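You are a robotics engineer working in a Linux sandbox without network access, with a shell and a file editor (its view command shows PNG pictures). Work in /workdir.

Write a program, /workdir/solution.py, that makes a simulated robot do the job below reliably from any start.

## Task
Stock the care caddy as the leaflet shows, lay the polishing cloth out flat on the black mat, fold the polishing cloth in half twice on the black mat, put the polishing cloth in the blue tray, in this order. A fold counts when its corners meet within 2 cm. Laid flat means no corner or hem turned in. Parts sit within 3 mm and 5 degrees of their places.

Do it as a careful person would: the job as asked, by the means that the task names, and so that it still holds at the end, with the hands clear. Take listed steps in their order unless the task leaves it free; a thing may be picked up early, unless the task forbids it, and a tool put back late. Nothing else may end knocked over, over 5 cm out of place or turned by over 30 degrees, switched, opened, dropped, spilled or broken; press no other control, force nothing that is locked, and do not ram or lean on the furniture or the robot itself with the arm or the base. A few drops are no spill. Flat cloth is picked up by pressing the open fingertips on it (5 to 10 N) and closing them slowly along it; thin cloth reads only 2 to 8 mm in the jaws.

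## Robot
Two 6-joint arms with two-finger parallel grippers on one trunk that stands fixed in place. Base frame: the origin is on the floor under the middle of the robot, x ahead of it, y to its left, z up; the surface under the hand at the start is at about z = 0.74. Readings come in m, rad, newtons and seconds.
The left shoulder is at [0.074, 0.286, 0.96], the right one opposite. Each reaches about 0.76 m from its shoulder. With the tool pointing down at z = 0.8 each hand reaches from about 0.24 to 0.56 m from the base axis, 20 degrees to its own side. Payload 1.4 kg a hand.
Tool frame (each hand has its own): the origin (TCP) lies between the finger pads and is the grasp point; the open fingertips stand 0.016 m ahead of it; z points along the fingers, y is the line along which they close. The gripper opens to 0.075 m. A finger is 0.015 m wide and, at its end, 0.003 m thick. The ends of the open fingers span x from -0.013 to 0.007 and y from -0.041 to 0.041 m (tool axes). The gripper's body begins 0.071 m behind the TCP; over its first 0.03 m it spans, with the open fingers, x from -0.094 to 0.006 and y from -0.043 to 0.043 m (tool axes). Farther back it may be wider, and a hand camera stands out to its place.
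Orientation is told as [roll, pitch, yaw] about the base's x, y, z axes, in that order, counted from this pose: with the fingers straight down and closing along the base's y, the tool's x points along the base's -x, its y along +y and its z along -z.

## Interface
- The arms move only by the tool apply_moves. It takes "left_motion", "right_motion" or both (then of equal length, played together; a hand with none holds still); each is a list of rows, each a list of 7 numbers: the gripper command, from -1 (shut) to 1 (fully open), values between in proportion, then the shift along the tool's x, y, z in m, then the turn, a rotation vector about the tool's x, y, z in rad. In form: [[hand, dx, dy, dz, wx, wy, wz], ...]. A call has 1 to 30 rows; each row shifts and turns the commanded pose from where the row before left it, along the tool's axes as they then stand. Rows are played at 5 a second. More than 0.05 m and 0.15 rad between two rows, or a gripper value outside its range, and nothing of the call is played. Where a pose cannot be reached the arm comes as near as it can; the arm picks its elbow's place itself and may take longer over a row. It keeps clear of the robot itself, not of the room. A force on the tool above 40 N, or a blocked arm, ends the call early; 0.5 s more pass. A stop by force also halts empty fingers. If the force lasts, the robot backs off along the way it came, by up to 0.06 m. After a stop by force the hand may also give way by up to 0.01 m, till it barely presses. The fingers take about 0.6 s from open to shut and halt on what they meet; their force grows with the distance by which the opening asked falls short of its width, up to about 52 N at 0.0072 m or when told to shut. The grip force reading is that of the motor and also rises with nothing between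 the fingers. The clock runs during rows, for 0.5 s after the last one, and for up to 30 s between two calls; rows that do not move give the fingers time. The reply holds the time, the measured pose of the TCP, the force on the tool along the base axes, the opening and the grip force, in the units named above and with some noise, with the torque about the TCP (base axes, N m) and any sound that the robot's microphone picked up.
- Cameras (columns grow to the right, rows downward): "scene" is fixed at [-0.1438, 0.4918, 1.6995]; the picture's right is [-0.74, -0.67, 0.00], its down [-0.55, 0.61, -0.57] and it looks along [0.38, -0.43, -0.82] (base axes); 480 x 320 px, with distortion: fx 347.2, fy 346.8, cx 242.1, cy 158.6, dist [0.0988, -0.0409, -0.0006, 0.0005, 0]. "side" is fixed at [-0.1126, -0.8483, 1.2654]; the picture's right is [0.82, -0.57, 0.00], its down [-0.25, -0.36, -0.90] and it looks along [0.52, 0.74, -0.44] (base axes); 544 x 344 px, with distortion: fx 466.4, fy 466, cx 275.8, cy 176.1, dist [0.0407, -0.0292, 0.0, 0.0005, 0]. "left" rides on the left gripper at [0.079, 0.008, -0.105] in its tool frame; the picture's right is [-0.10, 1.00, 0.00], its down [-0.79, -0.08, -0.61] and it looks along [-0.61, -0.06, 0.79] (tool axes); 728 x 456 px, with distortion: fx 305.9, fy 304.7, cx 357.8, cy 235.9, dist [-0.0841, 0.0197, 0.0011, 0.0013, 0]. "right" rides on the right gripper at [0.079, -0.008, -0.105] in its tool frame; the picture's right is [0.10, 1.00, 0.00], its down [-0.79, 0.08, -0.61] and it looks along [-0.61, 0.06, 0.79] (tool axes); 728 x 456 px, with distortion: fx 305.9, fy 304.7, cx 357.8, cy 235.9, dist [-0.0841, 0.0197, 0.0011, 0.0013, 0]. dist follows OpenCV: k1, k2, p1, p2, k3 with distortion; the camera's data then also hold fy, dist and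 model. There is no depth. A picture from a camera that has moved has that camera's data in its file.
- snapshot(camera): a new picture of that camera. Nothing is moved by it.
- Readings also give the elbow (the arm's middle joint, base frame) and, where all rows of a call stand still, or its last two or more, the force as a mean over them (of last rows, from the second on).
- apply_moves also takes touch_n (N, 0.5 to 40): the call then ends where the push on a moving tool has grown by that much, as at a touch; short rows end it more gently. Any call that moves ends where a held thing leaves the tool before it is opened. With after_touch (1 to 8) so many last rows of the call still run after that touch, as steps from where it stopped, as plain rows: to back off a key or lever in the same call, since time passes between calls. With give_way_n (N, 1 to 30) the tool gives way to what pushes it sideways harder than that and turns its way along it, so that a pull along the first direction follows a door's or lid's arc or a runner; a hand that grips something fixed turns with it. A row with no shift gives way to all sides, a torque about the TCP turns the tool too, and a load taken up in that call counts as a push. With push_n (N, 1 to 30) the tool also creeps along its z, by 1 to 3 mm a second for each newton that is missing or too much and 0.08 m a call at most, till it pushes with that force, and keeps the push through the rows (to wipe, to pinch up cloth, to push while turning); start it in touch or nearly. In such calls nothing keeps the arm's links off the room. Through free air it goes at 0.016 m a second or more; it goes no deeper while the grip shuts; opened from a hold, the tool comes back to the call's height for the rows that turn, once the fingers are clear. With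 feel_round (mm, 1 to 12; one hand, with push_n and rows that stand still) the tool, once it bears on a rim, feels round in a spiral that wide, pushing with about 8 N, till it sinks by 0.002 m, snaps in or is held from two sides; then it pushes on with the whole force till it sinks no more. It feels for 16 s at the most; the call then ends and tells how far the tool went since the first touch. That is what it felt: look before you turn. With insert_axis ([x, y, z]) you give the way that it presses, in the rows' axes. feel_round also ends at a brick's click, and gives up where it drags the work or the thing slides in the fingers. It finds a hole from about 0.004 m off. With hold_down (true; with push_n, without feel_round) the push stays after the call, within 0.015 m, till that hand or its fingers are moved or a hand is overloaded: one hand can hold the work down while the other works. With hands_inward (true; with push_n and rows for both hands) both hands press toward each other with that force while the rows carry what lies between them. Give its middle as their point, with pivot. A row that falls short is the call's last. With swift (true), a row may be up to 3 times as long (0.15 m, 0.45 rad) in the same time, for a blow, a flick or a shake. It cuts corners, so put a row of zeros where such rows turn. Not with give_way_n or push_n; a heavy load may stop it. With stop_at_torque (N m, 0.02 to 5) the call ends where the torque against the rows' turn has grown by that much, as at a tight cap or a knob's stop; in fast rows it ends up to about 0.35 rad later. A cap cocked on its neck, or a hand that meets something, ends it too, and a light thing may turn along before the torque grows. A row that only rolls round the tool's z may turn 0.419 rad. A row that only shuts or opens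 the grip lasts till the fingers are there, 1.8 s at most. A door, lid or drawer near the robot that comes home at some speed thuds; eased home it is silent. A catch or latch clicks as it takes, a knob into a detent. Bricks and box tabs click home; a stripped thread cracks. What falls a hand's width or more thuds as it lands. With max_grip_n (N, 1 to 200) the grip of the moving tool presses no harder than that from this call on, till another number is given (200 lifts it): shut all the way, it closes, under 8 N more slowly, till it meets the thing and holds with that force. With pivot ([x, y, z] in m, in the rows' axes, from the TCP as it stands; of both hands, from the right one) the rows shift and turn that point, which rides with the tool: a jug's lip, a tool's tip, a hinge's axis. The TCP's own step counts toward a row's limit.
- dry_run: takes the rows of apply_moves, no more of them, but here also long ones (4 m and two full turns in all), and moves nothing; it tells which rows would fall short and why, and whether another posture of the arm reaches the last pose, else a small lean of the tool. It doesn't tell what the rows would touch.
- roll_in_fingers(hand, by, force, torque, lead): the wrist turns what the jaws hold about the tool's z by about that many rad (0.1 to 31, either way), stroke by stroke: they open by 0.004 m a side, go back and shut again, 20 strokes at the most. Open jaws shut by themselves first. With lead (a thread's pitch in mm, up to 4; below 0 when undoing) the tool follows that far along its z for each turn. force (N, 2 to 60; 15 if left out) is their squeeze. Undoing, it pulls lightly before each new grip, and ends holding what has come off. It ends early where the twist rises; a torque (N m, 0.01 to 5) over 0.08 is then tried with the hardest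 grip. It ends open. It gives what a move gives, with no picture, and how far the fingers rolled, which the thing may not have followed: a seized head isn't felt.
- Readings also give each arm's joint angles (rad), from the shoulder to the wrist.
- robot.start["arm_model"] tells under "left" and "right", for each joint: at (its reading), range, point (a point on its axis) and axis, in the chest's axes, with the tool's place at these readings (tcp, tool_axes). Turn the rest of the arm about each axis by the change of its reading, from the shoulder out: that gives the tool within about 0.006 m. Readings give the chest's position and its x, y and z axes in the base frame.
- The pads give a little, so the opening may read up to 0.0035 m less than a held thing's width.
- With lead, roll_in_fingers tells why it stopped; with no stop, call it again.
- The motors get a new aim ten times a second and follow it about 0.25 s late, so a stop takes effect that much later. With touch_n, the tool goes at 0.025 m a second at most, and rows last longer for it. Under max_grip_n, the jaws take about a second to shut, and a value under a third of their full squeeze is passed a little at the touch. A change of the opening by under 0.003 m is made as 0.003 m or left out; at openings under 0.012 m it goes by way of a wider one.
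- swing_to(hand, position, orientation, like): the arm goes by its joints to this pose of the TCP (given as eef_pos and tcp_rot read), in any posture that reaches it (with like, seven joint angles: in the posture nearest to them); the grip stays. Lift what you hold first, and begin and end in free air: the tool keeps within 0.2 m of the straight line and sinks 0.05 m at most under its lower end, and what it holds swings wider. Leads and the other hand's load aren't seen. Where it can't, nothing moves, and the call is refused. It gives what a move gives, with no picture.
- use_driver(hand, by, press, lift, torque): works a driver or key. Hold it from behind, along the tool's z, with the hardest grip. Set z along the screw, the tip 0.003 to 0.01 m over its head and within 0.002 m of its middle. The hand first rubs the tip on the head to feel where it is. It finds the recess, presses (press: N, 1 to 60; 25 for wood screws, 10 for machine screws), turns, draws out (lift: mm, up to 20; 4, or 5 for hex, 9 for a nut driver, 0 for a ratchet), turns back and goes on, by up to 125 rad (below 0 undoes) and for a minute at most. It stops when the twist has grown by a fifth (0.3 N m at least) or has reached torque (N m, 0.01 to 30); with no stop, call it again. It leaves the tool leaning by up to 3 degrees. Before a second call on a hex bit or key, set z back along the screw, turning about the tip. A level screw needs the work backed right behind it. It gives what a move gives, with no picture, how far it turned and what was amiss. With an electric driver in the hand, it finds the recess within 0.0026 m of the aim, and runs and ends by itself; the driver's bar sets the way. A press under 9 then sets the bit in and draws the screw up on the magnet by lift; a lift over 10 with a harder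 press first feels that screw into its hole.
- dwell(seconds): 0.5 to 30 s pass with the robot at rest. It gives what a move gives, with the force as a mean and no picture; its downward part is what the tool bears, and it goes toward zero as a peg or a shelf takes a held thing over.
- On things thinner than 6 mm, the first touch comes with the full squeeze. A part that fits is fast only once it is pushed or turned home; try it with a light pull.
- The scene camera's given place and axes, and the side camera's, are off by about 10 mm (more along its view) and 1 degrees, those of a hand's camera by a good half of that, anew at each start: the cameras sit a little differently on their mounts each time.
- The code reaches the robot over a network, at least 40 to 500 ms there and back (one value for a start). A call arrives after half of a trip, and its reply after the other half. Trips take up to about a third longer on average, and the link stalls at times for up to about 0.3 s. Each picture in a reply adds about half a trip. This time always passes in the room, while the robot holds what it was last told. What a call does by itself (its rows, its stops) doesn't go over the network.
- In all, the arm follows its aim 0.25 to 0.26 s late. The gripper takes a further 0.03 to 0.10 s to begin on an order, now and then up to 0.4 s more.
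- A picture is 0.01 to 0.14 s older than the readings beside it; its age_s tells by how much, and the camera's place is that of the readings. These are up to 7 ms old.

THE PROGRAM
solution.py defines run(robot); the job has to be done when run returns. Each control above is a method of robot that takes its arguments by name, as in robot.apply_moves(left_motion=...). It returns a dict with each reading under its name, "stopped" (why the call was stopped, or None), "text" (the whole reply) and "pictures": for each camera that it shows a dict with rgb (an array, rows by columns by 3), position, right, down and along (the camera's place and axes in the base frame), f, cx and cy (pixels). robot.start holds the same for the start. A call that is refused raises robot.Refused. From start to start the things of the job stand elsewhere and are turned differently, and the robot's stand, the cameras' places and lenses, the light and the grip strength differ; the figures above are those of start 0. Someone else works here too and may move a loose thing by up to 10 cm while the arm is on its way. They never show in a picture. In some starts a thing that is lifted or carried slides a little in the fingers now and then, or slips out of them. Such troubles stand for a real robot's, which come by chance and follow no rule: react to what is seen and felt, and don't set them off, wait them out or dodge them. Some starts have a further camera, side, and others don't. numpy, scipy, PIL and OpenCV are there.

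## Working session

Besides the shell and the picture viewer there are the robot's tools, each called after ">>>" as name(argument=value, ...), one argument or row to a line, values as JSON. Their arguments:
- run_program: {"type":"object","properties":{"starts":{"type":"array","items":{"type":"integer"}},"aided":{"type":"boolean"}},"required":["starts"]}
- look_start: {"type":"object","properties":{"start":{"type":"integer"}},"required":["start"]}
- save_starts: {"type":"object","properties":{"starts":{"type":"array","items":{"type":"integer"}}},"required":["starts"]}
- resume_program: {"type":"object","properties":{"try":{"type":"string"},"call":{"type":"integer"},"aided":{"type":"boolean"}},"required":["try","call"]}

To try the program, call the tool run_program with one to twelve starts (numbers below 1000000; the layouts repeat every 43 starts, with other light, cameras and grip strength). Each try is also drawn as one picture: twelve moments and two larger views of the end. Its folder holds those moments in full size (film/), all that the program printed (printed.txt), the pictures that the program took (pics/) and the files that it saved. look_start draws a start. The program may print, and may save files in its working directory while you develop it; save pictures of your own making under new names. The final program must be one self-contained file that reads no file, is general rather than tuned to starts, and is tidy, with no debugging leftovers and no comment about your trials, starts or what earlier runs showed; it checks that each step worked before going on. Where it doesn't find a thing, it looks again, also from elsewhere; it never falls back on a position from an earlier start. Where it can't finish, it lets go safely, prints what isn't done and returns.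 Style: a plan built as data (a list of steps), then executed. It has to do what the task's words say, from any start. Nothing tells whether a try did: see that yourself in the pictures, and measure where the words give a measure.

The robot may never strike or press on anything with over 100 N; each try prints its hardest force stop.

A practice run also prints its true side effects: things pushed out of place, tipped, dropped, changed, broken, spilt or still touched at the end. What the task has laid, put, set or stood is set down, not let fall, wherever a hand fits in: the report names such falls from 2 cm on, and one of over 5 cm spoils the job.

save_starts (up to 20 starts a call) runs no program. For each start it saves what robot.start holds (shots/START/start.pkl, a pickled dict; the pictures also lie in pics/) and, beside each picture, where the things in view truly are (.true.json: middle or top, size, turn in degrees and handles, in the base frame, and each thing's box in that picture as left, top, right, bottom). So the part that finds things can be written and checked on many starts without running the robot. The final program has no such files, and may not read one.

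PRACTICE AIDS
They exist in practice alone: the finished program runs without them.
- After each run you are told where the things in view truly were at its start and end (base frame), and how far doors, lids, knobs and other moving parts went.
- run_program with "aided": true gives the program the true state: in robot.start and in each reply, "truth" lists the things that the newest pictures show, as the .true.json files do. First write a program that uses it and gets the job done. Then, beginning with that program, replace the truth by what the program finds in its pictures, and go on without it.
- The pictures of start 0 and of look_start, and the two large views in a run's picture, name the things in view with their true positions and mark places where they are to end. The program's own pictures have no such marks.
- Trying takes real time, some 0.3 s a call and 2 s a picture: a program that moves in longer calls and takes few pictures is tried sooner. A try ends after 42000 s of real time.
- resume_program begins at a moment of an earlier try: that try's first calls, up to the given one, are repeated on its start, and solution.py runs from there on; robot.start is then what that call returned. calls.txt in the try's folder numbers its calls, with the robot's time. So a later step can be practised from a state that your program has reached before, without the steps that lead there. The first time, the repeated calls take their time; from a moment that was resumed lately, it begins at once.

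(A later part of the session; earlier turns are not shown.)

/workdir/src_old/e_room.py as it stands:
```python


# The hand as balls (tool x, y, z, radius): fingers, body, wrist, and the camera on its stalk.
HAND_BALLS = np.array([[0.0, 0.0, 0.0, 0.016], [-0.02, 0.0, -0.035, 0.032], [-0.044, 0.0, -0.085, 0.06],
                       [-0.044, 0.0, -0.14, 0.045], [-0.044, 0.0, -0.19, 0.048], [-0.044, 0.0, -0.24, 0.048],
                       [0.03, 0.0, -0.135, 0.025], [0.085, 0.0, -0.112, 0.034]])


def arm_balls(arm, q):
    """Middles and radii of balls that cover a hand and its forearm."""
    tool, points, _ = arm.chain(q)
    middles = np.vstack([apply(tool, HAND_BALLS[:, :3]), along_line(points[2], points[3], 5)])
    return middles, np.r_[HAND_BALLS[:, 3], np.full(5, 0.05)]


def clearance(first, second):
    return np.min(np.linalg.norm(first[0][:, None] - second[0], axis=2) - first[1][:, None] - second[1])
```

```bash
cd /workdir; cat src/e_calibration.py src/e_room.py src/f_cell.py
```

```text
class ArmModel:
    """Where a hand and its camera truly are: joint offsets, sag and the camera's seat, learnt from pictures."""

    SPREAD = np.array([0.02, 0.04, 0.05, 0.05, 0.04, 0.05, 0.0015, 0.0015, 0.002] + [0.0005] * 3 + [0.01] * 3)
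    USUAL_SAG = np.array([0.001, 0.0015, 0.004])
    PLAY = np.array([0.0015] * 3 + [0.004] * 3)

    def __init__(self, hand, first_view):
        self.hand, self.arm = hand, hand.arm
        self.told_mount = inverse(self.arm.first) @ first_view.told
        self.finger_mount = find_mount([first_view], self.told_mount)
        self.errors = np.zeros(len(self.SPREAD))

    def loads(self, q):
        """Weight's torque on the shoulder, the elbow and the wrist."""
        tool, points, axes = self.arm.chain(q)
        masses = [(1.2, (points[1] + points[2]) / 2), (1.0, (points[2] + points[3]) / 2),
                  (0.4, points[4]), (0.9, (points[5] + tool[:3, 3]) / 2)]
        return np.array([sum(axes[j] @ np.cross(at - points[j], [0, 0, -9.81 * mass]) for mass, at in masses[j - 1:])
                         for j in (1, 2, 3)])

    def bend(self, loads, errors):
        return errors[:6] + np.r_[0, (self.USUAL_SAG + errors[6:9]) * loads, 0, 0]

    def mount(self, errors=None):
        tips = frame(np.eye(3), FINGER_TIP[0])
        return tips @ nudge((self.errors if errors is None else errors)[9:]) @ inverse(tips) @ self.finger_mount

    def true_pose(self, read, q):
        return self.arm.forward(q + self.bend(self.loads(q), self.errors)) @ inverse(self.arm.forward(q)) @ read

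    def now(self):
        return self.true_pose(self.hand.pose, self.hand.q)

    def reading_for(self, pose):
        """The pose to command so that the hand truly stands at this one."""
        q = self.arm.solve(pose, self.arm.range[2, 0])
        return self.arm.nearest(self.arm.forward(q - self.bend(self.loads(q), self.errors)))

    def allows(self, q):
        return self.arm.allows(q - self.errors[:6], 0.06)

    def settle(self, view):
        """Gives a picture of this hand's camera its best known pose."""
        view.tool = self.true_pose(view.read, view.q)
        view.mount = self.mount()
        view.pose = view.tool @ view.mount

    def adopt(self, view):
        view.side, view.q, view.opening = self.hand.side, self.hand.q.copy(), self.hand.width
        view.read = view.told @ inverse(self.told_mount)
        view.hidden = gripper_mask(view, self.finger_mount, view.opening)
        self.settle(view)
        return view


class Calibration:
    """Both arms' errors and the landmarks' places, fitted to all sightings so far."""

    def __init__(self, rig):
        start = rig.robot.start["pictures"]
        self.arms = {side: ArmModel(rig.hands[side], View(start[side])) for side in SIDES}
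        self.sightings = []

    def note(self, view, landmark, six, information, place):
        """Keeps where the camera stood towards a landmark; the joints' play limits how much that counts."""
        model = self.arms[view.side]
        limited = information - information @ np.linalg.solve(np.diag(model.PLAY ** -2) + information, information)
        values, vectors = np.linalg.eigh(limited)
        self.sightings.append(dict(
            side=view.side, landmark=landmark, q=view.q, loads=model.loads(view.q),
            rest=inverse(model.arm.forward(view.q)) @ view.read, mount=view.mount,
            camera=inverse(level_frame(place)) @ view.tool @ nudge(six) @ view.mount,
            weight=(vectors * np.sqrt(np.maximum(values, 0))).T))

    def refit(self):
        landmarks = list({id(s["landmark"]): s["landmark"] for s in self.sightings}.values())
        size = len(ArmModel.SPREAD)
        first = {side: i * size for i, side in enumerate(SIDES)}
        places = np.array([landmark.place for landmark in landmarks])
        known = {}

        def misses(x):
            rows = []
            for i, s in enumerate(self.sightings):
                model, errors = self.arms[s["side"]], x[first[s["side"]]:][:size]
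                n = landmarks.index(s["landmark"])
                place = places[n] + x[2 * size + 3 * n:][:3]
                key = (i, errors.tobytes(), place.tobytes())
                if key not in known:
                    camera = model.arm.forward(s["q"] + model.bend(s["loads"], errors)) @ s["rest"] @ model.mount(errors)
                    miss = s["mount"] @ inverse(level_frame(place) @ s["camera"]) @ camera @ inverse(s["mount"])
                    known[key] = s["weight"] @ np.r_[miss[:3, 3], cv2.Rodrigues(miss[:3, :3])[0].ravel()]
                rows.append(known[key])
            return np.concatenate(rows) / 2

        guess = np.r_[self.arms["left"].errors, self.arms["right"].errors, np.zeros(places.size)]
        spread = np.r_[ArmModel.SPREAD, ArmModel.SPREAD, np.full(places.size, 0.1)]
        x = fit(lambda x: 4 * misses(x), guess, spread * 1.0, scale=2.0, rounds=3)
        for side in SIDES:
            self.arms[side].errors = x[first[side]:][:size]
        for landmark, place in zip(landmarks, places + x[2 * size:].reshape(-1, 3)):
            landmark.place = place
        return misses(x) * 2


# Balls (x, y, z, radius; tool axes) that cover a finger from its inner face outward, and the rest of the hand.
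FINGER_BALLS = np.array([[x, y, z, radius] for xs, y, z, radius in [
    ((0.004, -0.002), 0.0, 0.013, 0.003), ((0.003, -0.005, -0.012), 0.001, 0.0, 0.004),
    ((0.002, -0.010, -0.022), 0.003, -0.013, 0.005), ((-0.001, -0.017, -0.033), 0.008, -0.03, 0.008),
    ((-0.004, -0.026, -0.046), 0.012, -0.052, 0.012)] for x in xs])
HAND_BALLS = np.array([[x, y, -0.083, 0.021] for x in (-0.012, -0.044, -0.076) for y in (-0.03, 0.0, 0.03)] + [
    [-0.044, 0.0, -0.11, 0.042], [-0.044, 0.0, -0.166, 0.045], [-0.044, 0.0, -0.216, 0.05],
    [0.03, 0.0, -0.135, 0.022], [0.085, 0.0, -0.115, 0.026]])
FINGER_BALL_COUNT = 2 * len(FINGER_BALLS)
ARMS_MARGIN = 0.018


def arm_balls(arm, q, width):
    """Middles and radii of balls that cover a hand and its forearm, at one set of joint angles or several."""
    fingers = [FINGER_BALLS * [1, sign, 1, 1] + [0, sign * width / 2, 0, 0] for sign in (-1, 1)]
    balls = np.vstack(fingers + [HAND_BALLS])
    tool, points, _ = arm.chain(q)
    elbow, wrist = points[..., 2:3, :], points[..., 3:4, :]
    forearm = elbow + np.linspace(0, 1, 5)[:, None] * (wrist - elbow)
    return np.concatenate([apply(tool, balls[:, :3]), forearm], -2), np.r_[balls[:, 3], 0.06, 0.042, 0.042, 0.042, 0.04]


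def between(first, second):
    """The least room between the balls of two arms, for each of their postures."""
    distances = np.linalg.norm(first[0][..., :, None, :] - second[0][..., None, :, :], axis=-1)
    return np.min(distances - first[1][:, None] - second[1], axis=(-2, -1)) - ARMS_MARGIN


def beyond(offsets):
    """Distance from a solid, given how far a point lies outside each of its faces."""
    return np.linalg.norm(np.maximum(offsets, 0), axis=-1) + np.minimum(offsets.max(axis=-1), 0)


class Block:
    def __init__(self, pose, half):
        self.pose, self.half = pose, np.array(half, float)

    def distance(self, points):
        return beyond(np.abs(apply(inverse(self.pose), points)) - self.half)

    def corners(self):
        return apply(self.pose, self.half * [[x, y, z] for x in (-1, 1) for y in (-1, 1) for z in (-1, 1)])


class Post:
    """An upright cylinder."""

    def __init__(self, top, radius):
        self.top, self.radius = np.array(top, float), radius

    def distance(self, points):
        off = points - self.top
        return beyond(np.stack([np.hypot(off[..., 0], off[..., 1]) - self.radius, off[..., 2]], -1))

    def corners(self):
        return np.vstack([at_height(self.top, z) + self.radius * circle(10) for z in (TABLE_Z, self.top[2])])


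class Room:
    """What the arms must keep clear of."""

    def __init__(self):
        self.things = {"robot": Block(frame(np.eye(3), [-0.037, 0.0, 0.66]), (0.2, 0.425, 0.2))}

    def clearance(self, balls, skip=()):
        middles, radii = balls
        least = middles[..., 2] - radii - MAT_Z
        least[..., :FINGER_BALL_COUNT] += 0.025
        for name, thing in self.things.items():
            if name not in skip:
                least = np.minimum(least, thing.distance(middles) - radii)
        return least.min(axis=-1)


class Cell:
    """The robot in true coordinates: moves, pictures and the lie of the table."""

    def __init__(self, robot):
        self.rig = Rig(robot)
        self.hands = self.rig.hands
        self.calibration = Calibration(self.rig)
        self.arms = self.calibration.arms
        self.room = Room()
        self.mat = None

    def pose(self, side):
        return self.arms[side].now()

    def tips(self, side):
        return tips_of(self.pose(side))

    def radial(self, side, point):
        return heading(np.asarray(point[:2]) - self.hands[side].arm.base[:2])

    def balls(self, side, poses, width):
        arm = self.hands[side].arm
        return arm_balls(arm, arm.solve(poses), width)

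    def bulk(self, side, q, width):
        """The arm's balls both where it truly is and where the robot takes it to be, at one posture or several."""
        model = self.arms[side]
        q = np.atleast_2d(q)
        return arm_balls(model.arm, np.stack([q, q - model.bend(model.loads(q.mean(axis=0)), model.errors)]), width)

    def bulk_at(self, side, poses, width):
        return self.bulk(side, self.hands[side].arm.solve(np.array(poses)), width)

    def room_at(self, side, poses, width, skip=()):
        """How much room the arm has at a pose, or at each of several; -1 where it cannot get there."""
        arm = self.hands[side].arm
        q = arm.solve(poses)
        return np.where(self.arms[side].allows(q), self.room.clearance(arm_balls(arm, q, width), skip), -1.0)

    def leaning(self, side, point, axes, least=0.0, width=0.0):
        """The pose with the fingertips at this point that leans out from these axes no more than it must."""
        leans = least + np.radians(np.arange(0, 86, 5))
        poses = with_tips_at(point, rot(np.outer(leans, level(self.radial(side, point) - math.pi / 2))) @ axes)
        fitting = np.flatnonzero(self.room_at(side, poses, width) > 0.004)
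        return poses[fitting[0]] if len(fitting) else None

    def above(self, side, pose, height):
        """A pose drawn back from this one by that height, leaning out if the arm's reach asks for it."""
        back = -height * unit(pose[:3, 2] - UP)
        found = self.leaning(side, tips_of(pose) + back, pose[:3, :3])
        return self.hands[side].arm.nearest(shifted(pose, back)) if found is None else found

    def stance(self, side, point, yaw=None, least=0.0):
        yaw = self.radial(side, point) if yaw is None else yaw
        pose = self.leaning(side, np.array(point, float), tool_axes(yaw), least)
        if pose is None:
            raise Trouble(f"the {side} hand cannot reach {np.round(point, 2)}")
        return pose

    def home(self, side):
        middle = 0.0 if self.mat is None else self.mat.place[1]
        return self.stance(side, [0.27, middle + self.hands[side].sign * 0.42, 0.98])

    def move(self, goals, grips=None, **options):
        """Moves the hands to true poses, or through lists of them. Returns why it stopped early, or None."""
        readings = {side: [self.arms[side].reading_for(pose) for pose in (goal if isinstance(goal, list) else [goal])]
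                    for side, goal in goals.items()}
        return self.rig.go(readings, grips, **options)

    def shift(self, shifts, grips=None, **options):
        return self.rig.go({side: shifted(self.hands[side].goal, by) for side, by in shifts.items()}, grips, **options)

    def set_grips(self, grips, rows=1):
        paths = {}
        for side, grip in grips.items():
            hand = self.hands[side]
            paths[side] = [(hand.goal, g) for g in np.linspace(hand.grip, grip, rows + 1)[1:]]
        return self.rig.play(paths)

    def sweep(self, side, poses):
        """The arm's postures all along its way, by its joints, through these poses."""
        q = self.hands[side].arm.solve(np.array(poses))
        return np.vstack([np.linspace(a, b, 12) for a, b in zip(q, q[1:])])

    def way(self, side, start, goal, width):
        """The shortest of a few ways between two poses that keeps clear of the room."""
        ways = [[goal]]
        for height in (0.86, 0.92, 0.98):
            up, over = [self.leaning(side, at_height(tips_of(pose), max(height, tips_of(pose)[2])), pose[:3, :3], width=width)
                        for pose in (start, goal)]
            ways += [[pose for pose in via if pose is not None] + [goal] for via in ([up], [over], [up, over])]
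        ways.append(ways[-1][:1] + [self.home(side)] + ways[-1][1:])
        rooms = []
        for way in ways:
            room = self.room.clearance(arm_balls(self.hands[side].arm, self.sweep(side, [start] + way), width))
            if room.min() > min(0.02, room[0], room[-1]) - 0.002:
                return way
            rooms.append(room.min())
        return ways[int(np.argmax(rooms))]

    def schedule(self, goals, widths):
        """Stages, each a way for one hand or both, that take the hands to their goals clear of each other."""
        orders = [[goals]] + [[{side: goals[side]} for side in order] for order in (list(goals), list(goals)[::-1])]
        for side in SIDES:
            orders.append([{side: self.home(side)}] + [{s: goals[s]} for s in (other_side(side), side) if s in goals])
        tried = []
        for order in orders:
            now, stages, room = {side: self.pose(side) for side in SIDES}, [], []
            for stage in order:
                ways = {side: self.way(side, now[side], goal, widths[side]) for side, goal in stage.items()}
                legs = max(len(way) for way in ways.values())
                ends = {**now, **stage}
                sweeps = [self.sweep(side, ([now[side]] + ways.get(side, []) + [ends[side]] * legs)[:legs + 1]) for side in SIDES]
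                room += list(between(*[self.bulk(side, q, widths[side]) for side, q in zip(SIDES, sweeps)]).min(axis=0))
                now = ends
                stages.append(ways)
            if min(room) > min(0.015, room[0], room[-1]) - 0.002:
                return stages
            tried.append((min(room), stages))
        return max(tried, key=lambda t: t[0])[1]

    def travel(self, goals, widths=None, speed=0.25, rest=0):
        """Takes the hands through free air to these poses, with their fingers at these widths."""
        grips = {side: grip_for(width) for side, width in (widths or {}).items()}
        for _ in range(3):
            spans = {side: max(hand.width, (widths or {}).get(side, 0.0)) for side, hand in self.hands.items()}
            for stage in self.schedule(goals, spans):
                if self.move(stage, grips, speed=speed, rest=rest, by_joints=True, persist=True):
                    self.shift({side: [0, hand.sign * 0.03, 0.02] for side, hand in self.hands.items()})
                    break
            if all(np.dot(gap(self.pose(side), goal), (1, 0.2)) < 0.03 for side, goal in goals.items()):
                return
        raise Hindered("a hand could not get to where it was sent")

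    def look(self, side):
        view = self.arms[side].adopt(View(self.rig.picture(side)))
        other = other_side(side)
        view.hide_balls(*self.balls(other, self.pose(other), self.hands[other].width))
        return view

    def find_mat(self, view, centre, window):
        turns = np.radians(np.arange(-15, 16, 3))
        return match_rectangle(view, view.cached(greenness), MAT_HALF, MAT_Z, centre, window, turns, 0.12, 0.016)

    def survey(self):
        """Finds the mat, and learns both arms' errors from views of it."""
        views = [self.arms[side].adopt(View(self.rig.robot.start["pictures"][side])) for side in SIDES]
        self.mat = Mat(max((self.find_mat(view, (0.42, 0.0), 0.25) for view in views), key=lambda m: m[0])[1])
        middle = self.mat.place
        for back, out, z, lean, turn in [(0.10, 0.20, 0.95, 0, -45), (0.12, 0.13, 1.06, 15, -10),
                                         (0.16, 0.14, 0.93, 0, 30), (-0.02, 0.20, 0.95, 0, -55)]:
            goals = {}
            for side, hand in self.hands.items():
                point = [max(middle[0] - back, 0.27), middle[1] + hand.sign * out, z - 0.016]
                yaw = self.radial(side, point) + hand.sign * math.radians(turn)
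                goals[side] = self.stance(side, point, yaw, math.radians(lean))
            self.travel(goals, rest=1)
            views += [self.look(side) for side in SIDES]
        for view in views:
            score, place = self.find_mat(view, middle[:2], 0.06)
            seen = score > 0.9 and sight(view, self.mat, place, (25, 14, 8, 4, 3), [0.02] * 3 + [0.05] * 3)
            if seen and seen[2] > 0.5:
                self.calibration.note(view, self.mat, *seen[:2], place)
        self.calibration.refit()
        self.calibration.sightings.clear()
        for view in views:
            self.arms[view.side].settle(view)
            seen = sight(view, self.mat, self.mat.place, (12, 6, 3), [0.01] * 3 + [0.02] * 3)
            if seen and seen[2] > 0.5:
                self.calibration.note(view, self.mat, *seen[:2], self.mat.place)
        self.calibration.refit()
        for view in views:
            self.arms[view.side].settle(view)
        return views
```

```bash
cd /workdir; cat src/g_cloth_sight.py src/h_cloth_hands.py
```

```text
class Tip:
    """A pointed place on the cloth's outline."""

    def __init__(self, point, inward, angle, blunt, arms):
        self.point, self.inward, self.angle, self.blunt, self.arms = point, inward, angle, blunt, arms


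class Footprint:
    """The cloth as seen from above, put together from pictures."""

    STEP = 0.001

    def __init__(self, views, centre, half, z, things=()):
        self.grid = level_grid([*centre[:2], 0], (half, half), self.STEP, z)
        self.z = z
        lowest = np.full(self.grid.shape[:2], np.inf, np.float32)
        for view in views:
            pixels = view.project(self.grid)
            hidden = np.any([view.hidden] + [view.covered_by(thing.corners(), 4) for thing in things], axis=0)
            seen = sample((~hidden).astype(np.float32), pixels) > 0.99
            lowest = np.where(seen, np.minimum(lowest, sample(view.cached(clothiness), pixels)), lowest)
        self.known = np.isfinite(lowest)
        self.values = np.where(self.known, lowest, 0).astype(np.float32)
        mask = cv2.morphologyEx((self.values > 1).astype(np.uint8), cv2.MORPH_OPEN, np.ones((2, 2), np.uint8))
        count, labels, stats, middles = cv2.connectedComponentsWithStats(mask)
        self.area, self.outline = 0.0, np.zeros((0, 3))
        if count > 1:
            self.mask = ndimage.binary_fill_holes(labels == 1 + np.argmax(stats[1:, cv2.CC_STAT_AREA]))
            self.area = self.mask.sum() * self.STEP ** 2
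            self.middle = self.grid[self.mask].mean(axis=0)
            self.trace()

    def trace(self):
        """The outline, anticlockwise at even steps, and which of its points are truly the cloth's edge."""
        contour = max(cv2.findContours(self.mask.astype(np.uint8), cv2.RETR_EXTERNAL, cv2.CHAIN_APPROX_NONE)[0], key=len)[:, 0]
        free = ndimage.binary_erosion(self.known, iterations=3)[contour[:, 1], contour[:, 0]]
        points = ndimage.gaussian_filter1d(self.grid[contour[:, 1], contour[:, 0]], 1.0, axis=0, mode="wrap")
        if np.cross(points - self.middle, np.roll(points, -1, axis=0) - self.middle)[:, 2].sum() < 0:
            points, free = points[::-1], free[::-1]
        run = np.r_[0, np.cumsum(np.linalg.norm(np.diff(points, axis=0, append=points[:1]), axis=1))]
        at = np.arange(0, run[-1], self.STEP)
        self.outline = np.column_stack([np.interp(at, run, np.r_[column, column[0]]) for column in points.T])
        self.free = np.interp(at, run, np.r_[free, free[0]]) > 0.99

    def straight_run(self, index, way, tolerance=0.004):
        """How far the outline runs straight on from a point."""
        count = len(self.outline)
        best = 0.0
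        for length in range(20, min(320, count // 2), 5):
            piece = self.outline[(index + way * np.arange(3, length)) % count, :2]
            off = (piece - piece[0]) @ (unit(piece[-1] - piece[0])[::-1] * [1, -1])
            if np.ptp(off) > tolerance + 0.02 * length * self.STEP:
                break
            best = length * self.STEP
        return best

    def tips(self, span=22, widest=2.3):
        count = len(self.outline)
        if count < 6 * span:
            return []
        back, ahead = (np.roll(self.outline, k, axis=0) - self.outline for k in (span, -span))
        angles = np.arctan2(np.cross(ahead, back)[:, 2], np.sum(ahead * back, axis=1)) % (2 * math.pi)
        sharpest = angles == ndimage.minimum_filter1d(angles, 2 * span + 1, mode="wrap")
        clear = ndimage.minimum_filter1d(self.free, span + 1, mode="wrap")
        found = []
        for i in np.flatnonzero(sharpest & clear & (angles < widest)):
            inward, angle = unit(unit(back[i]) + unit(ahead[i])), angles[i]
            around = (i + np.arange(-8, 9)) % count
            i = around[np.argmin(self.outline[around] @ inward)]
            short = [unit(self.outline[(i + k) % count] - self.outline[i]) for k in (-6, 6)]
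            blunt = math.acos(np.clip(short[0] @ short[1], -1, 1))
            found.append(Tip(self.outline[i], inward, angle, blunt, [self.straight_run(i, way) for way in (-1, 1)]))
        return found


def clothiness(rgb):
    """Over 1 where the picture shows the yellow cloth."""
    yellow = yellowness(rgb)
    logs = log_colours(rgb)
    tint = np.median(np.append(yellow[(np.abs(yellow) < 0.25) & (np.abs(greenness(rgb)) < 0.1)], 0.0))
    glare = np.clip((np.exp(logs[..., :2].min(axis=2)) - 215) / 30, 0, 1)
    needed = 0.30 - 0.24 * glare
    return (np.minimum((yellow - tint) / needed, 3) * (logs[..., 0] > logs[..., 1] - 0.1)).astype(np.float32)


class Grasp:
    """A place to pinch the cloth, the way into the cloth from there, and the tip that it was measured from."""

    def __init__(self, point, inward, tip=None):
        self.point, self.inward, self.tip = np.array(point, float), inward, tip


class Track:
    """One hand's way with the cloth: its poses from the pinch on, and its yaw at the end."""

    def __init__(self, side, grasp, cost, poses, yaw, turn):
        self.side, self.grasp, self.cost, self.poses, self.yaw = side, grasp, cost, poses, yaw
        self.inward = rot(turn * UP) @ grasp.inward


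class ClothHands:
    """Pinching the cloth, hanging it and laying it down."""

    WIDTH, FORCE, DEPTH = 0.045, 7.0, 0.026
    HANG = 0.265

    def __init__(self, cell):
        self.cell, self.hands = cell, cell.hands
        self.middle = at_height(cell.mat.place, MAT_Z)

    def surface(self, point):
        return MAT_Z if np.all(np.abs(point[:2] - self.middle[:2]) < MAT_HALF + 0.01) else TABLE_Z

    def grasp(self, tip, depth=DEPTH):
        point = tip.point + depth * tip.inward
        return Grasp(at_height(point, self.surface(point)), tip.inward, tip.point)

    def holds(self, side):
        return self.hands[side].grip < -0.9 and 0.0005 < self.hands[side].width < 0.03

    def on_table(self, side, point, yaws):
        """For each yaw, the least lean (nan if there is none) at which both fingertips can stand on this point."""
        leans = np.radians([0, 8, 16, -8, 24, 32, -16, 40])
        poses = with_tips_at(point, tool_axes(np.asarray(yaws, float)[:, None], leans))
        fitting = (self.cell.room_at(side, poses, self.WIDTH + 0.01) > 0.002) & (
            self.cell.room_at(side, raised(poses, 0.025), self.WIDTH) > 0.002)
        return np.where(fitting.any(axis=1), leans[fitting.argmax(axis=1)], np.nan)

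    def options(self, side, grasp, ridge=None):
        """Ways to pinch, as (cost, yaw, lean); best with the ridge between the fingers along the given heading."""
        ridge = heading(grasp.inward) if ridge is None else ridge
        radial = self.cell.radial(side, grasp.point)
        yaws = radial + wrap(ridge - radial + np.radians(np.arange(0, 360, 15)))
        return sorted((0.5 * abs(wrap(yaw - ridge, math.pi)) + 0.8 * abs(lean) + 0.1 * abs(yaw - radial), yaw, lean)
                      for yaw, lean in zip(yaws, self.on_table(side, grasp.point, yaws)) if np.isfinite(lean))

    def along(self, side, stations, yaw, lean, turn):
        """Poses through stations (point, share of the turn done); the last stands on the table. None if out of reach."""
        poses = []
        for point, share in stations[:-1]:
            poses.append(self.cell.leaning(side, point, tool_axes(yaw + share * turn, lean * max(0.0, 1 - 2 * share))))
            if poses[-1] is None:
                return None
        end = stations[-1][0]
        last = self.on_table(side, end, [yaw + turn])[0]
        if np.isfinite(last):
            return poses + [with_tips_at(end, tool_axes(yaw + turn, last))]
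        last = self.cell.leaning(side, end + 0.008 * UP, tool_axes(yaw + turn), width=0.03)
        return None if last is None else poses + [last]

    def track(self, side, grasp, option, stations, turn):
        cost, yaw, lean = option
        poses = self.along(side, stations, yaw, lean, turn)
        if poses:
            cost += 0.8 * math.acos(min(1.0, -poses[-1][2, 2])) + 3 * abs(poses[-1][2, 1])
            return Track(side, grasp, cost, [with_tips_at(grasp.point, tool_axes(yaw, lean))] + poses, yaw + turn, turn)

    def best_pair(self, tracks):
        """Of each hand's tracks the cheapest two that keep clear of each other, or None."""
        bulks = {}
        for pair in sorted(((a, b) for a in tracks["left"] for b in tracks["right"] if a and b), key=lambda p: p[0].cost + p[1].cost):
            for track in pair:
                if track not in bulks:
                    bulks[track] = self.cell.bulk_at(track.side, track.poses, self.WIDTH)
            if between(*(bulks[track] for track in pair)).min() > 0.012:
                return pair
        return None

    def footprint(self, views, centre, half, z=MAT_Z + 0.003):
        return Footprint(views, centre, half, z, [thing for name, thing in self.cell.room.things.items() if name in HOLES or name == "caddy"])

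    def overview(self):
        goals = {side: self.cell.stance(side, [self.middle[0] - 0.08, self.middle[1] + hand.sign * 0.13, 0.99], -hand.sign * 0.45)
                 for side, hand in self.hands.items()}
        self.cell.travel(goals, dict.fromkeys(SIDES, OPEN_WIDTH), rest=1)
        return self.footprint([self.cell.look(side) for side in SIDES], self.middle, 0.3)

    def aim(self, grasps, poses):
        """Brings the open fingers over their places, looks again from close by, and returns the poses put right."""
        cell, poses = self.cell, dict(poses)
        cell.travel({side: cell.above(side, pose, 0.065) for side, pose in poses.items()}, dict.fromkeys(poses, self.WIDTH), rest=1)
        for side, grasp in grasps.items():
            if grasp.tip is not None:
                tips = self.footprint([cell.look(side)], grasp.tip, 0.09, grasp.tip[2]).tips()
                offsets = [tip.point - grasp.tip for tip in tips if apart(tip.point, grasp.tip) < 0.025]
                poses[side] = shifted(poses[side], min(offsets, key=np.linalg.norm, default=0.0))
        return poses

    def pinch(self, poses):
        """Presses the open fingertips on the cloth, closes them and lifts a little. Returns the hands that hold it."""
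        cell = self.cell
        cell.move({side: [raised(pose, 0.018), pose] for side, pose in poses.items()}, speed=0.12, rest=1)
        deeper = {side: np.clip((self.FORCE - self.hands[side].force[2]) / 450, -0.012, 0.012) for side in poses}
        grips = [grip_for(width) for width in np.linspace(self.WIDTH, 0.006, 5)] + [-1.0]
        cell.rig.play({side: [(raised(self.hands[side].goal, -deeper[side]), grip) for grip in grips] for side in poses})
        cell.move({side: cell.above(side, pose, 0.04) for side, pose in poses.items()}, dict.fromkeys(poses, -1.0), speed=0.12, persist=True)
        return [side for side in poses if self.holds(side)]

    def take(self, tracks):
        """Pinches with each hand, once more with any that missed; true if all hold."""
        missed = {track.side: track for track in tracks}
        for extra in (0.0, 0.008):
            poses = self.aim({side: track.grasp for side, track in missed.items()},
                             {side: shifted(track.poses[0], extra * track.grasp.inward) for side, track in missed.items()})
            held = self.pinch(poses)
            missed = {side: track for side, track in missed.items() if side not in held}
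            if not missed:
                return True
        self.put_down()
        return False

    def let_go(self, inwards):
        """Opens the fingers on the table, the inner one staying where it is, and lifts them."""
        paths = {}
        for side, inward in inwards.items():
            closing = self.cell.pose(side)[:3, 1] * [1, 1, 0]
            away = -self.WIDTH / 2 * (closing @ inward) * closing
            goal = self.hands[side].goal
            paths[side] = [(shifted(goal, share * away), grip_for(share * self.WIDTH)) for share in (0.25, 0.5, 0.75, 1, 1)]
        self.cell.rig.play(paths)
        self.cell.move({side: self.cell.above(side, self.cell.pose(side), 0.06) for side in inwards},
                       dict.fromkeys(inwards, grip_for(self.WIDTH)), persist=True)

    def put_down(self):
        """Lowers whatever the hands hold to the table below them, and opens them."""
        holding = [side for side in SIDES if self.holds(side)]
        if holding:
            self.cell.move({side: raised(self.cell.pose(side), MAT_Z + 0.008 - self.cell.tips(side)[2]) for side in holding}, persist=True)
            self.let_go(dict.fromkeys(holding, np.zeros(3)))

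    def stretch(self):
        """Draws the hands apart till the cloth is taut between them; returns their distance."""
        def spread():
            return apart(self.cell.tips("left"), self.cell.tips("right"))

        asked = spread()
        while asked < 0.44 and all(self.holds(side) for side in SIDES):
            stopped = self.cell.shift({side: [0, hand.sign * 0.012, 0] for side, hand in self.hands.items()}, speed=0.1)
            asked += 0.024
            pull = (self.hands["right"].force[1] - self.hands["left"].force[1]) / 2
            if stopped or (asked - spread() > 0.015 and pull > 2.3) or asked - spread() > 0.035:
                return spread() - 0.006 - 0.002 * max(pull - 2, 0)
        return spread()

    @staticmethod
    def descent(start, end, hang):
        """Points from which a hanging cloth lands with its tail at start, and is drawn out and dragged on to end."""
        along, length = unit((end - start) * [1, 1, 0]), apart(start, end)
        profile = [(0.0, 1.08), (0.04, 0.92), (0.2, 0.76), (0.55, 0.5), (0.88, 0.25), (1.04, 0.13)]
        points = [at_height(start + min(run * hang, length - 0.03) * along, MAT_Z + rise * hang) for run, rise in profile]
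        return points + [at_height(end - 0.008 * along, MAT_Z + 0.018), end]

    def laying(self, width, way):
        """The way of the middle between the hands as they lay down a cloth held this wide."""
        x, slack = self.middle[0], max(MAT_HALF[1] - width / 2 - 0.05, 0.0)
        y = np.clip(0.02, self.middle[1] - slack, self.middle[1] + slack)
        start, end = (x + 0.195, max(x - 0.145, 0.225)) if way < 0 else (max(x - 0.26, 0.2), min(x + 0.15, max(x + 0.105, 0.56)))
        return self.descent(np.array([start, y, 0.0]), np.array([end, y, MAT_Z + 0.001]), self.HANG)

    def plan_spread(self, first, second, bulk, width):
        """The cheapest way (cost, tracks, way) to take the cloth by two places, turn it square and lay it, or None."""
        plans = []
        for pair in ((first, second), (second, first)):
            edge = pair[0].point - pair[1].point
            swing = wrap(math.pi / 2 - heading(edge))
            if abs(swing) > 2.1:
                continue
            options = [self.options(side, grasp)[:9] for side, grasp in zip(SIDES, pair)]
            lean_of_bulk = np.cross(unit(edge), bulk - pair[1].point)[2]
            for way in (1, -1):
                laying = self.laying(width, way)
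                low, top = (pair[0].point + pair[1].point) / 2, at_height(laying[0] - [max(laying[0][0] - 0.55, 0), 0, 0], 1.07)
                tracks = {}
                for side, grasp, choices in zip(SIDES, pair, options):
                    sign = self.hands[side].sign
                    stations = [(at_height(low + share * (top - low), low[2] + share ** 0.6 * (top[2] - low[2]))
                                 + sign * (0.5 - 0.04 * share) * rot(share * swing * UP) @ edge, share)
                                for share in (0.15, 0.4, 0.7, 1.0)]
                    stations += [(point + [0, sign * width / 2, 0], 1.0) for point in laying]
                    askew = wrap(heading(grasp.inward) - heading(-sign * edge))
                    turn = swing + np.clip(askew, -1.0, 1.0) - askew
                    tracks[side] = [self.track(side, grasp, option, stations, turn) for option in choices]
                best = self.best_pair(tracks)
                if best:
                    plans.append((best[0].cost + best[1].cost + 0.3 * abs(swing) + np.clip(-way * lean_of_bulk * 60, 0, 3), best, way))
        return min(plans, key=lambda plan: plan[0], default=None)

    def hang(self, tracks):
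        """Takes the cloth up taut between both hands; returns the taut width, or None if it was not picked up."""
        if not self.take(tracks):
            return None
        self.cell.move({track.side: track.poses[1:5] for track in tracks}, persist=True)
        return self.stretch()

    def lay(self, tracks, width, way):
        laying = self.laying(width, way)
        poses = {track.side: self.along(track.side, [(point + [0, self.hands[track.side].sign * width / 2, 0], 1.0) for point in laying],
                                        track.yaw, 0, 0) for track in tracks}
        if None in poses.values():
            poses = {track.side: track.poses[5:] for track in tracks}
        self.cell.move({side: way[0] for side, way in poses.items()}, speed=0.14, persist=True)
        self.cell.move({side: way[1:] for side, way in poses.items()}, speed=0.16, persist=True)
        self.let_go({track.side: track.inward for track in tracks})

    def plan_drape(self, grasp, hang=0.37):
        """The cheapest track on which to hang the cloth from one place and draw it out across the mat, or None."""
        tracks = []
        for side in SIDES:
            other = other_side(side)
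            parked = self.cell.bulk_at(other, self.cell.home(other), 0.0)
            options = self.options(side, grasp)[:5]
            for direction in np.radians([-90, -110, -130, -70, 90, 110, 130, 70]):
                along, turn = level(direction), wrap(direction + math.pi - heading(grasp.inward))
                end = self.middle + 0.004 * UP + 0.45 * hang * along + [np.clip(0.40 - self.middle[0], -0.05, 0.05), 0, 0]
                descent = self.descent(end - 1.25 * hang * along, end, hang)
                tail = np.array([at_height(point, MAT_Z + 0.01) for point in descent[:3]])
                snags = sum(thing.distance(tail).min() < 0.02 for thing in self.cell.room.things.values())
                stations = [(at_height(grasp.point + share * (descent[0] - grasp.point), grasp.point[2] + share ** 0.5 * hang), share)
                            for share in (0.1, 0.35, 0.65)] + [(point, 1.0) for point in descent]
                for option in options:
                    for part in (1.0, 0.5):
                        track = self.track(side, grasp, option, stations, part * turn)
                        if track and between(self.cell.bulk_at(side, track.poses, 0.0), parked).min() > 0.012:
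                            track.cost += (1.1 - part) * abs(turn) + snags + abs(along[0]) / 2
                            tracks.append(track)
                            break
        return min(tracks, key=lambda track: track.cost, default=None)

    def drape(self, track):
        other = other_side(track.side)
        self.cell.travel({other: self.cell.home(other)}, {other: 0.0})
        if not self.take([track]):
            return False
        self.cell.move({track.side: track.poses[1:]}, persist=True)
        held = self.holds(track.side)
        self.let_go({track.side: track.inward})
        return held
```

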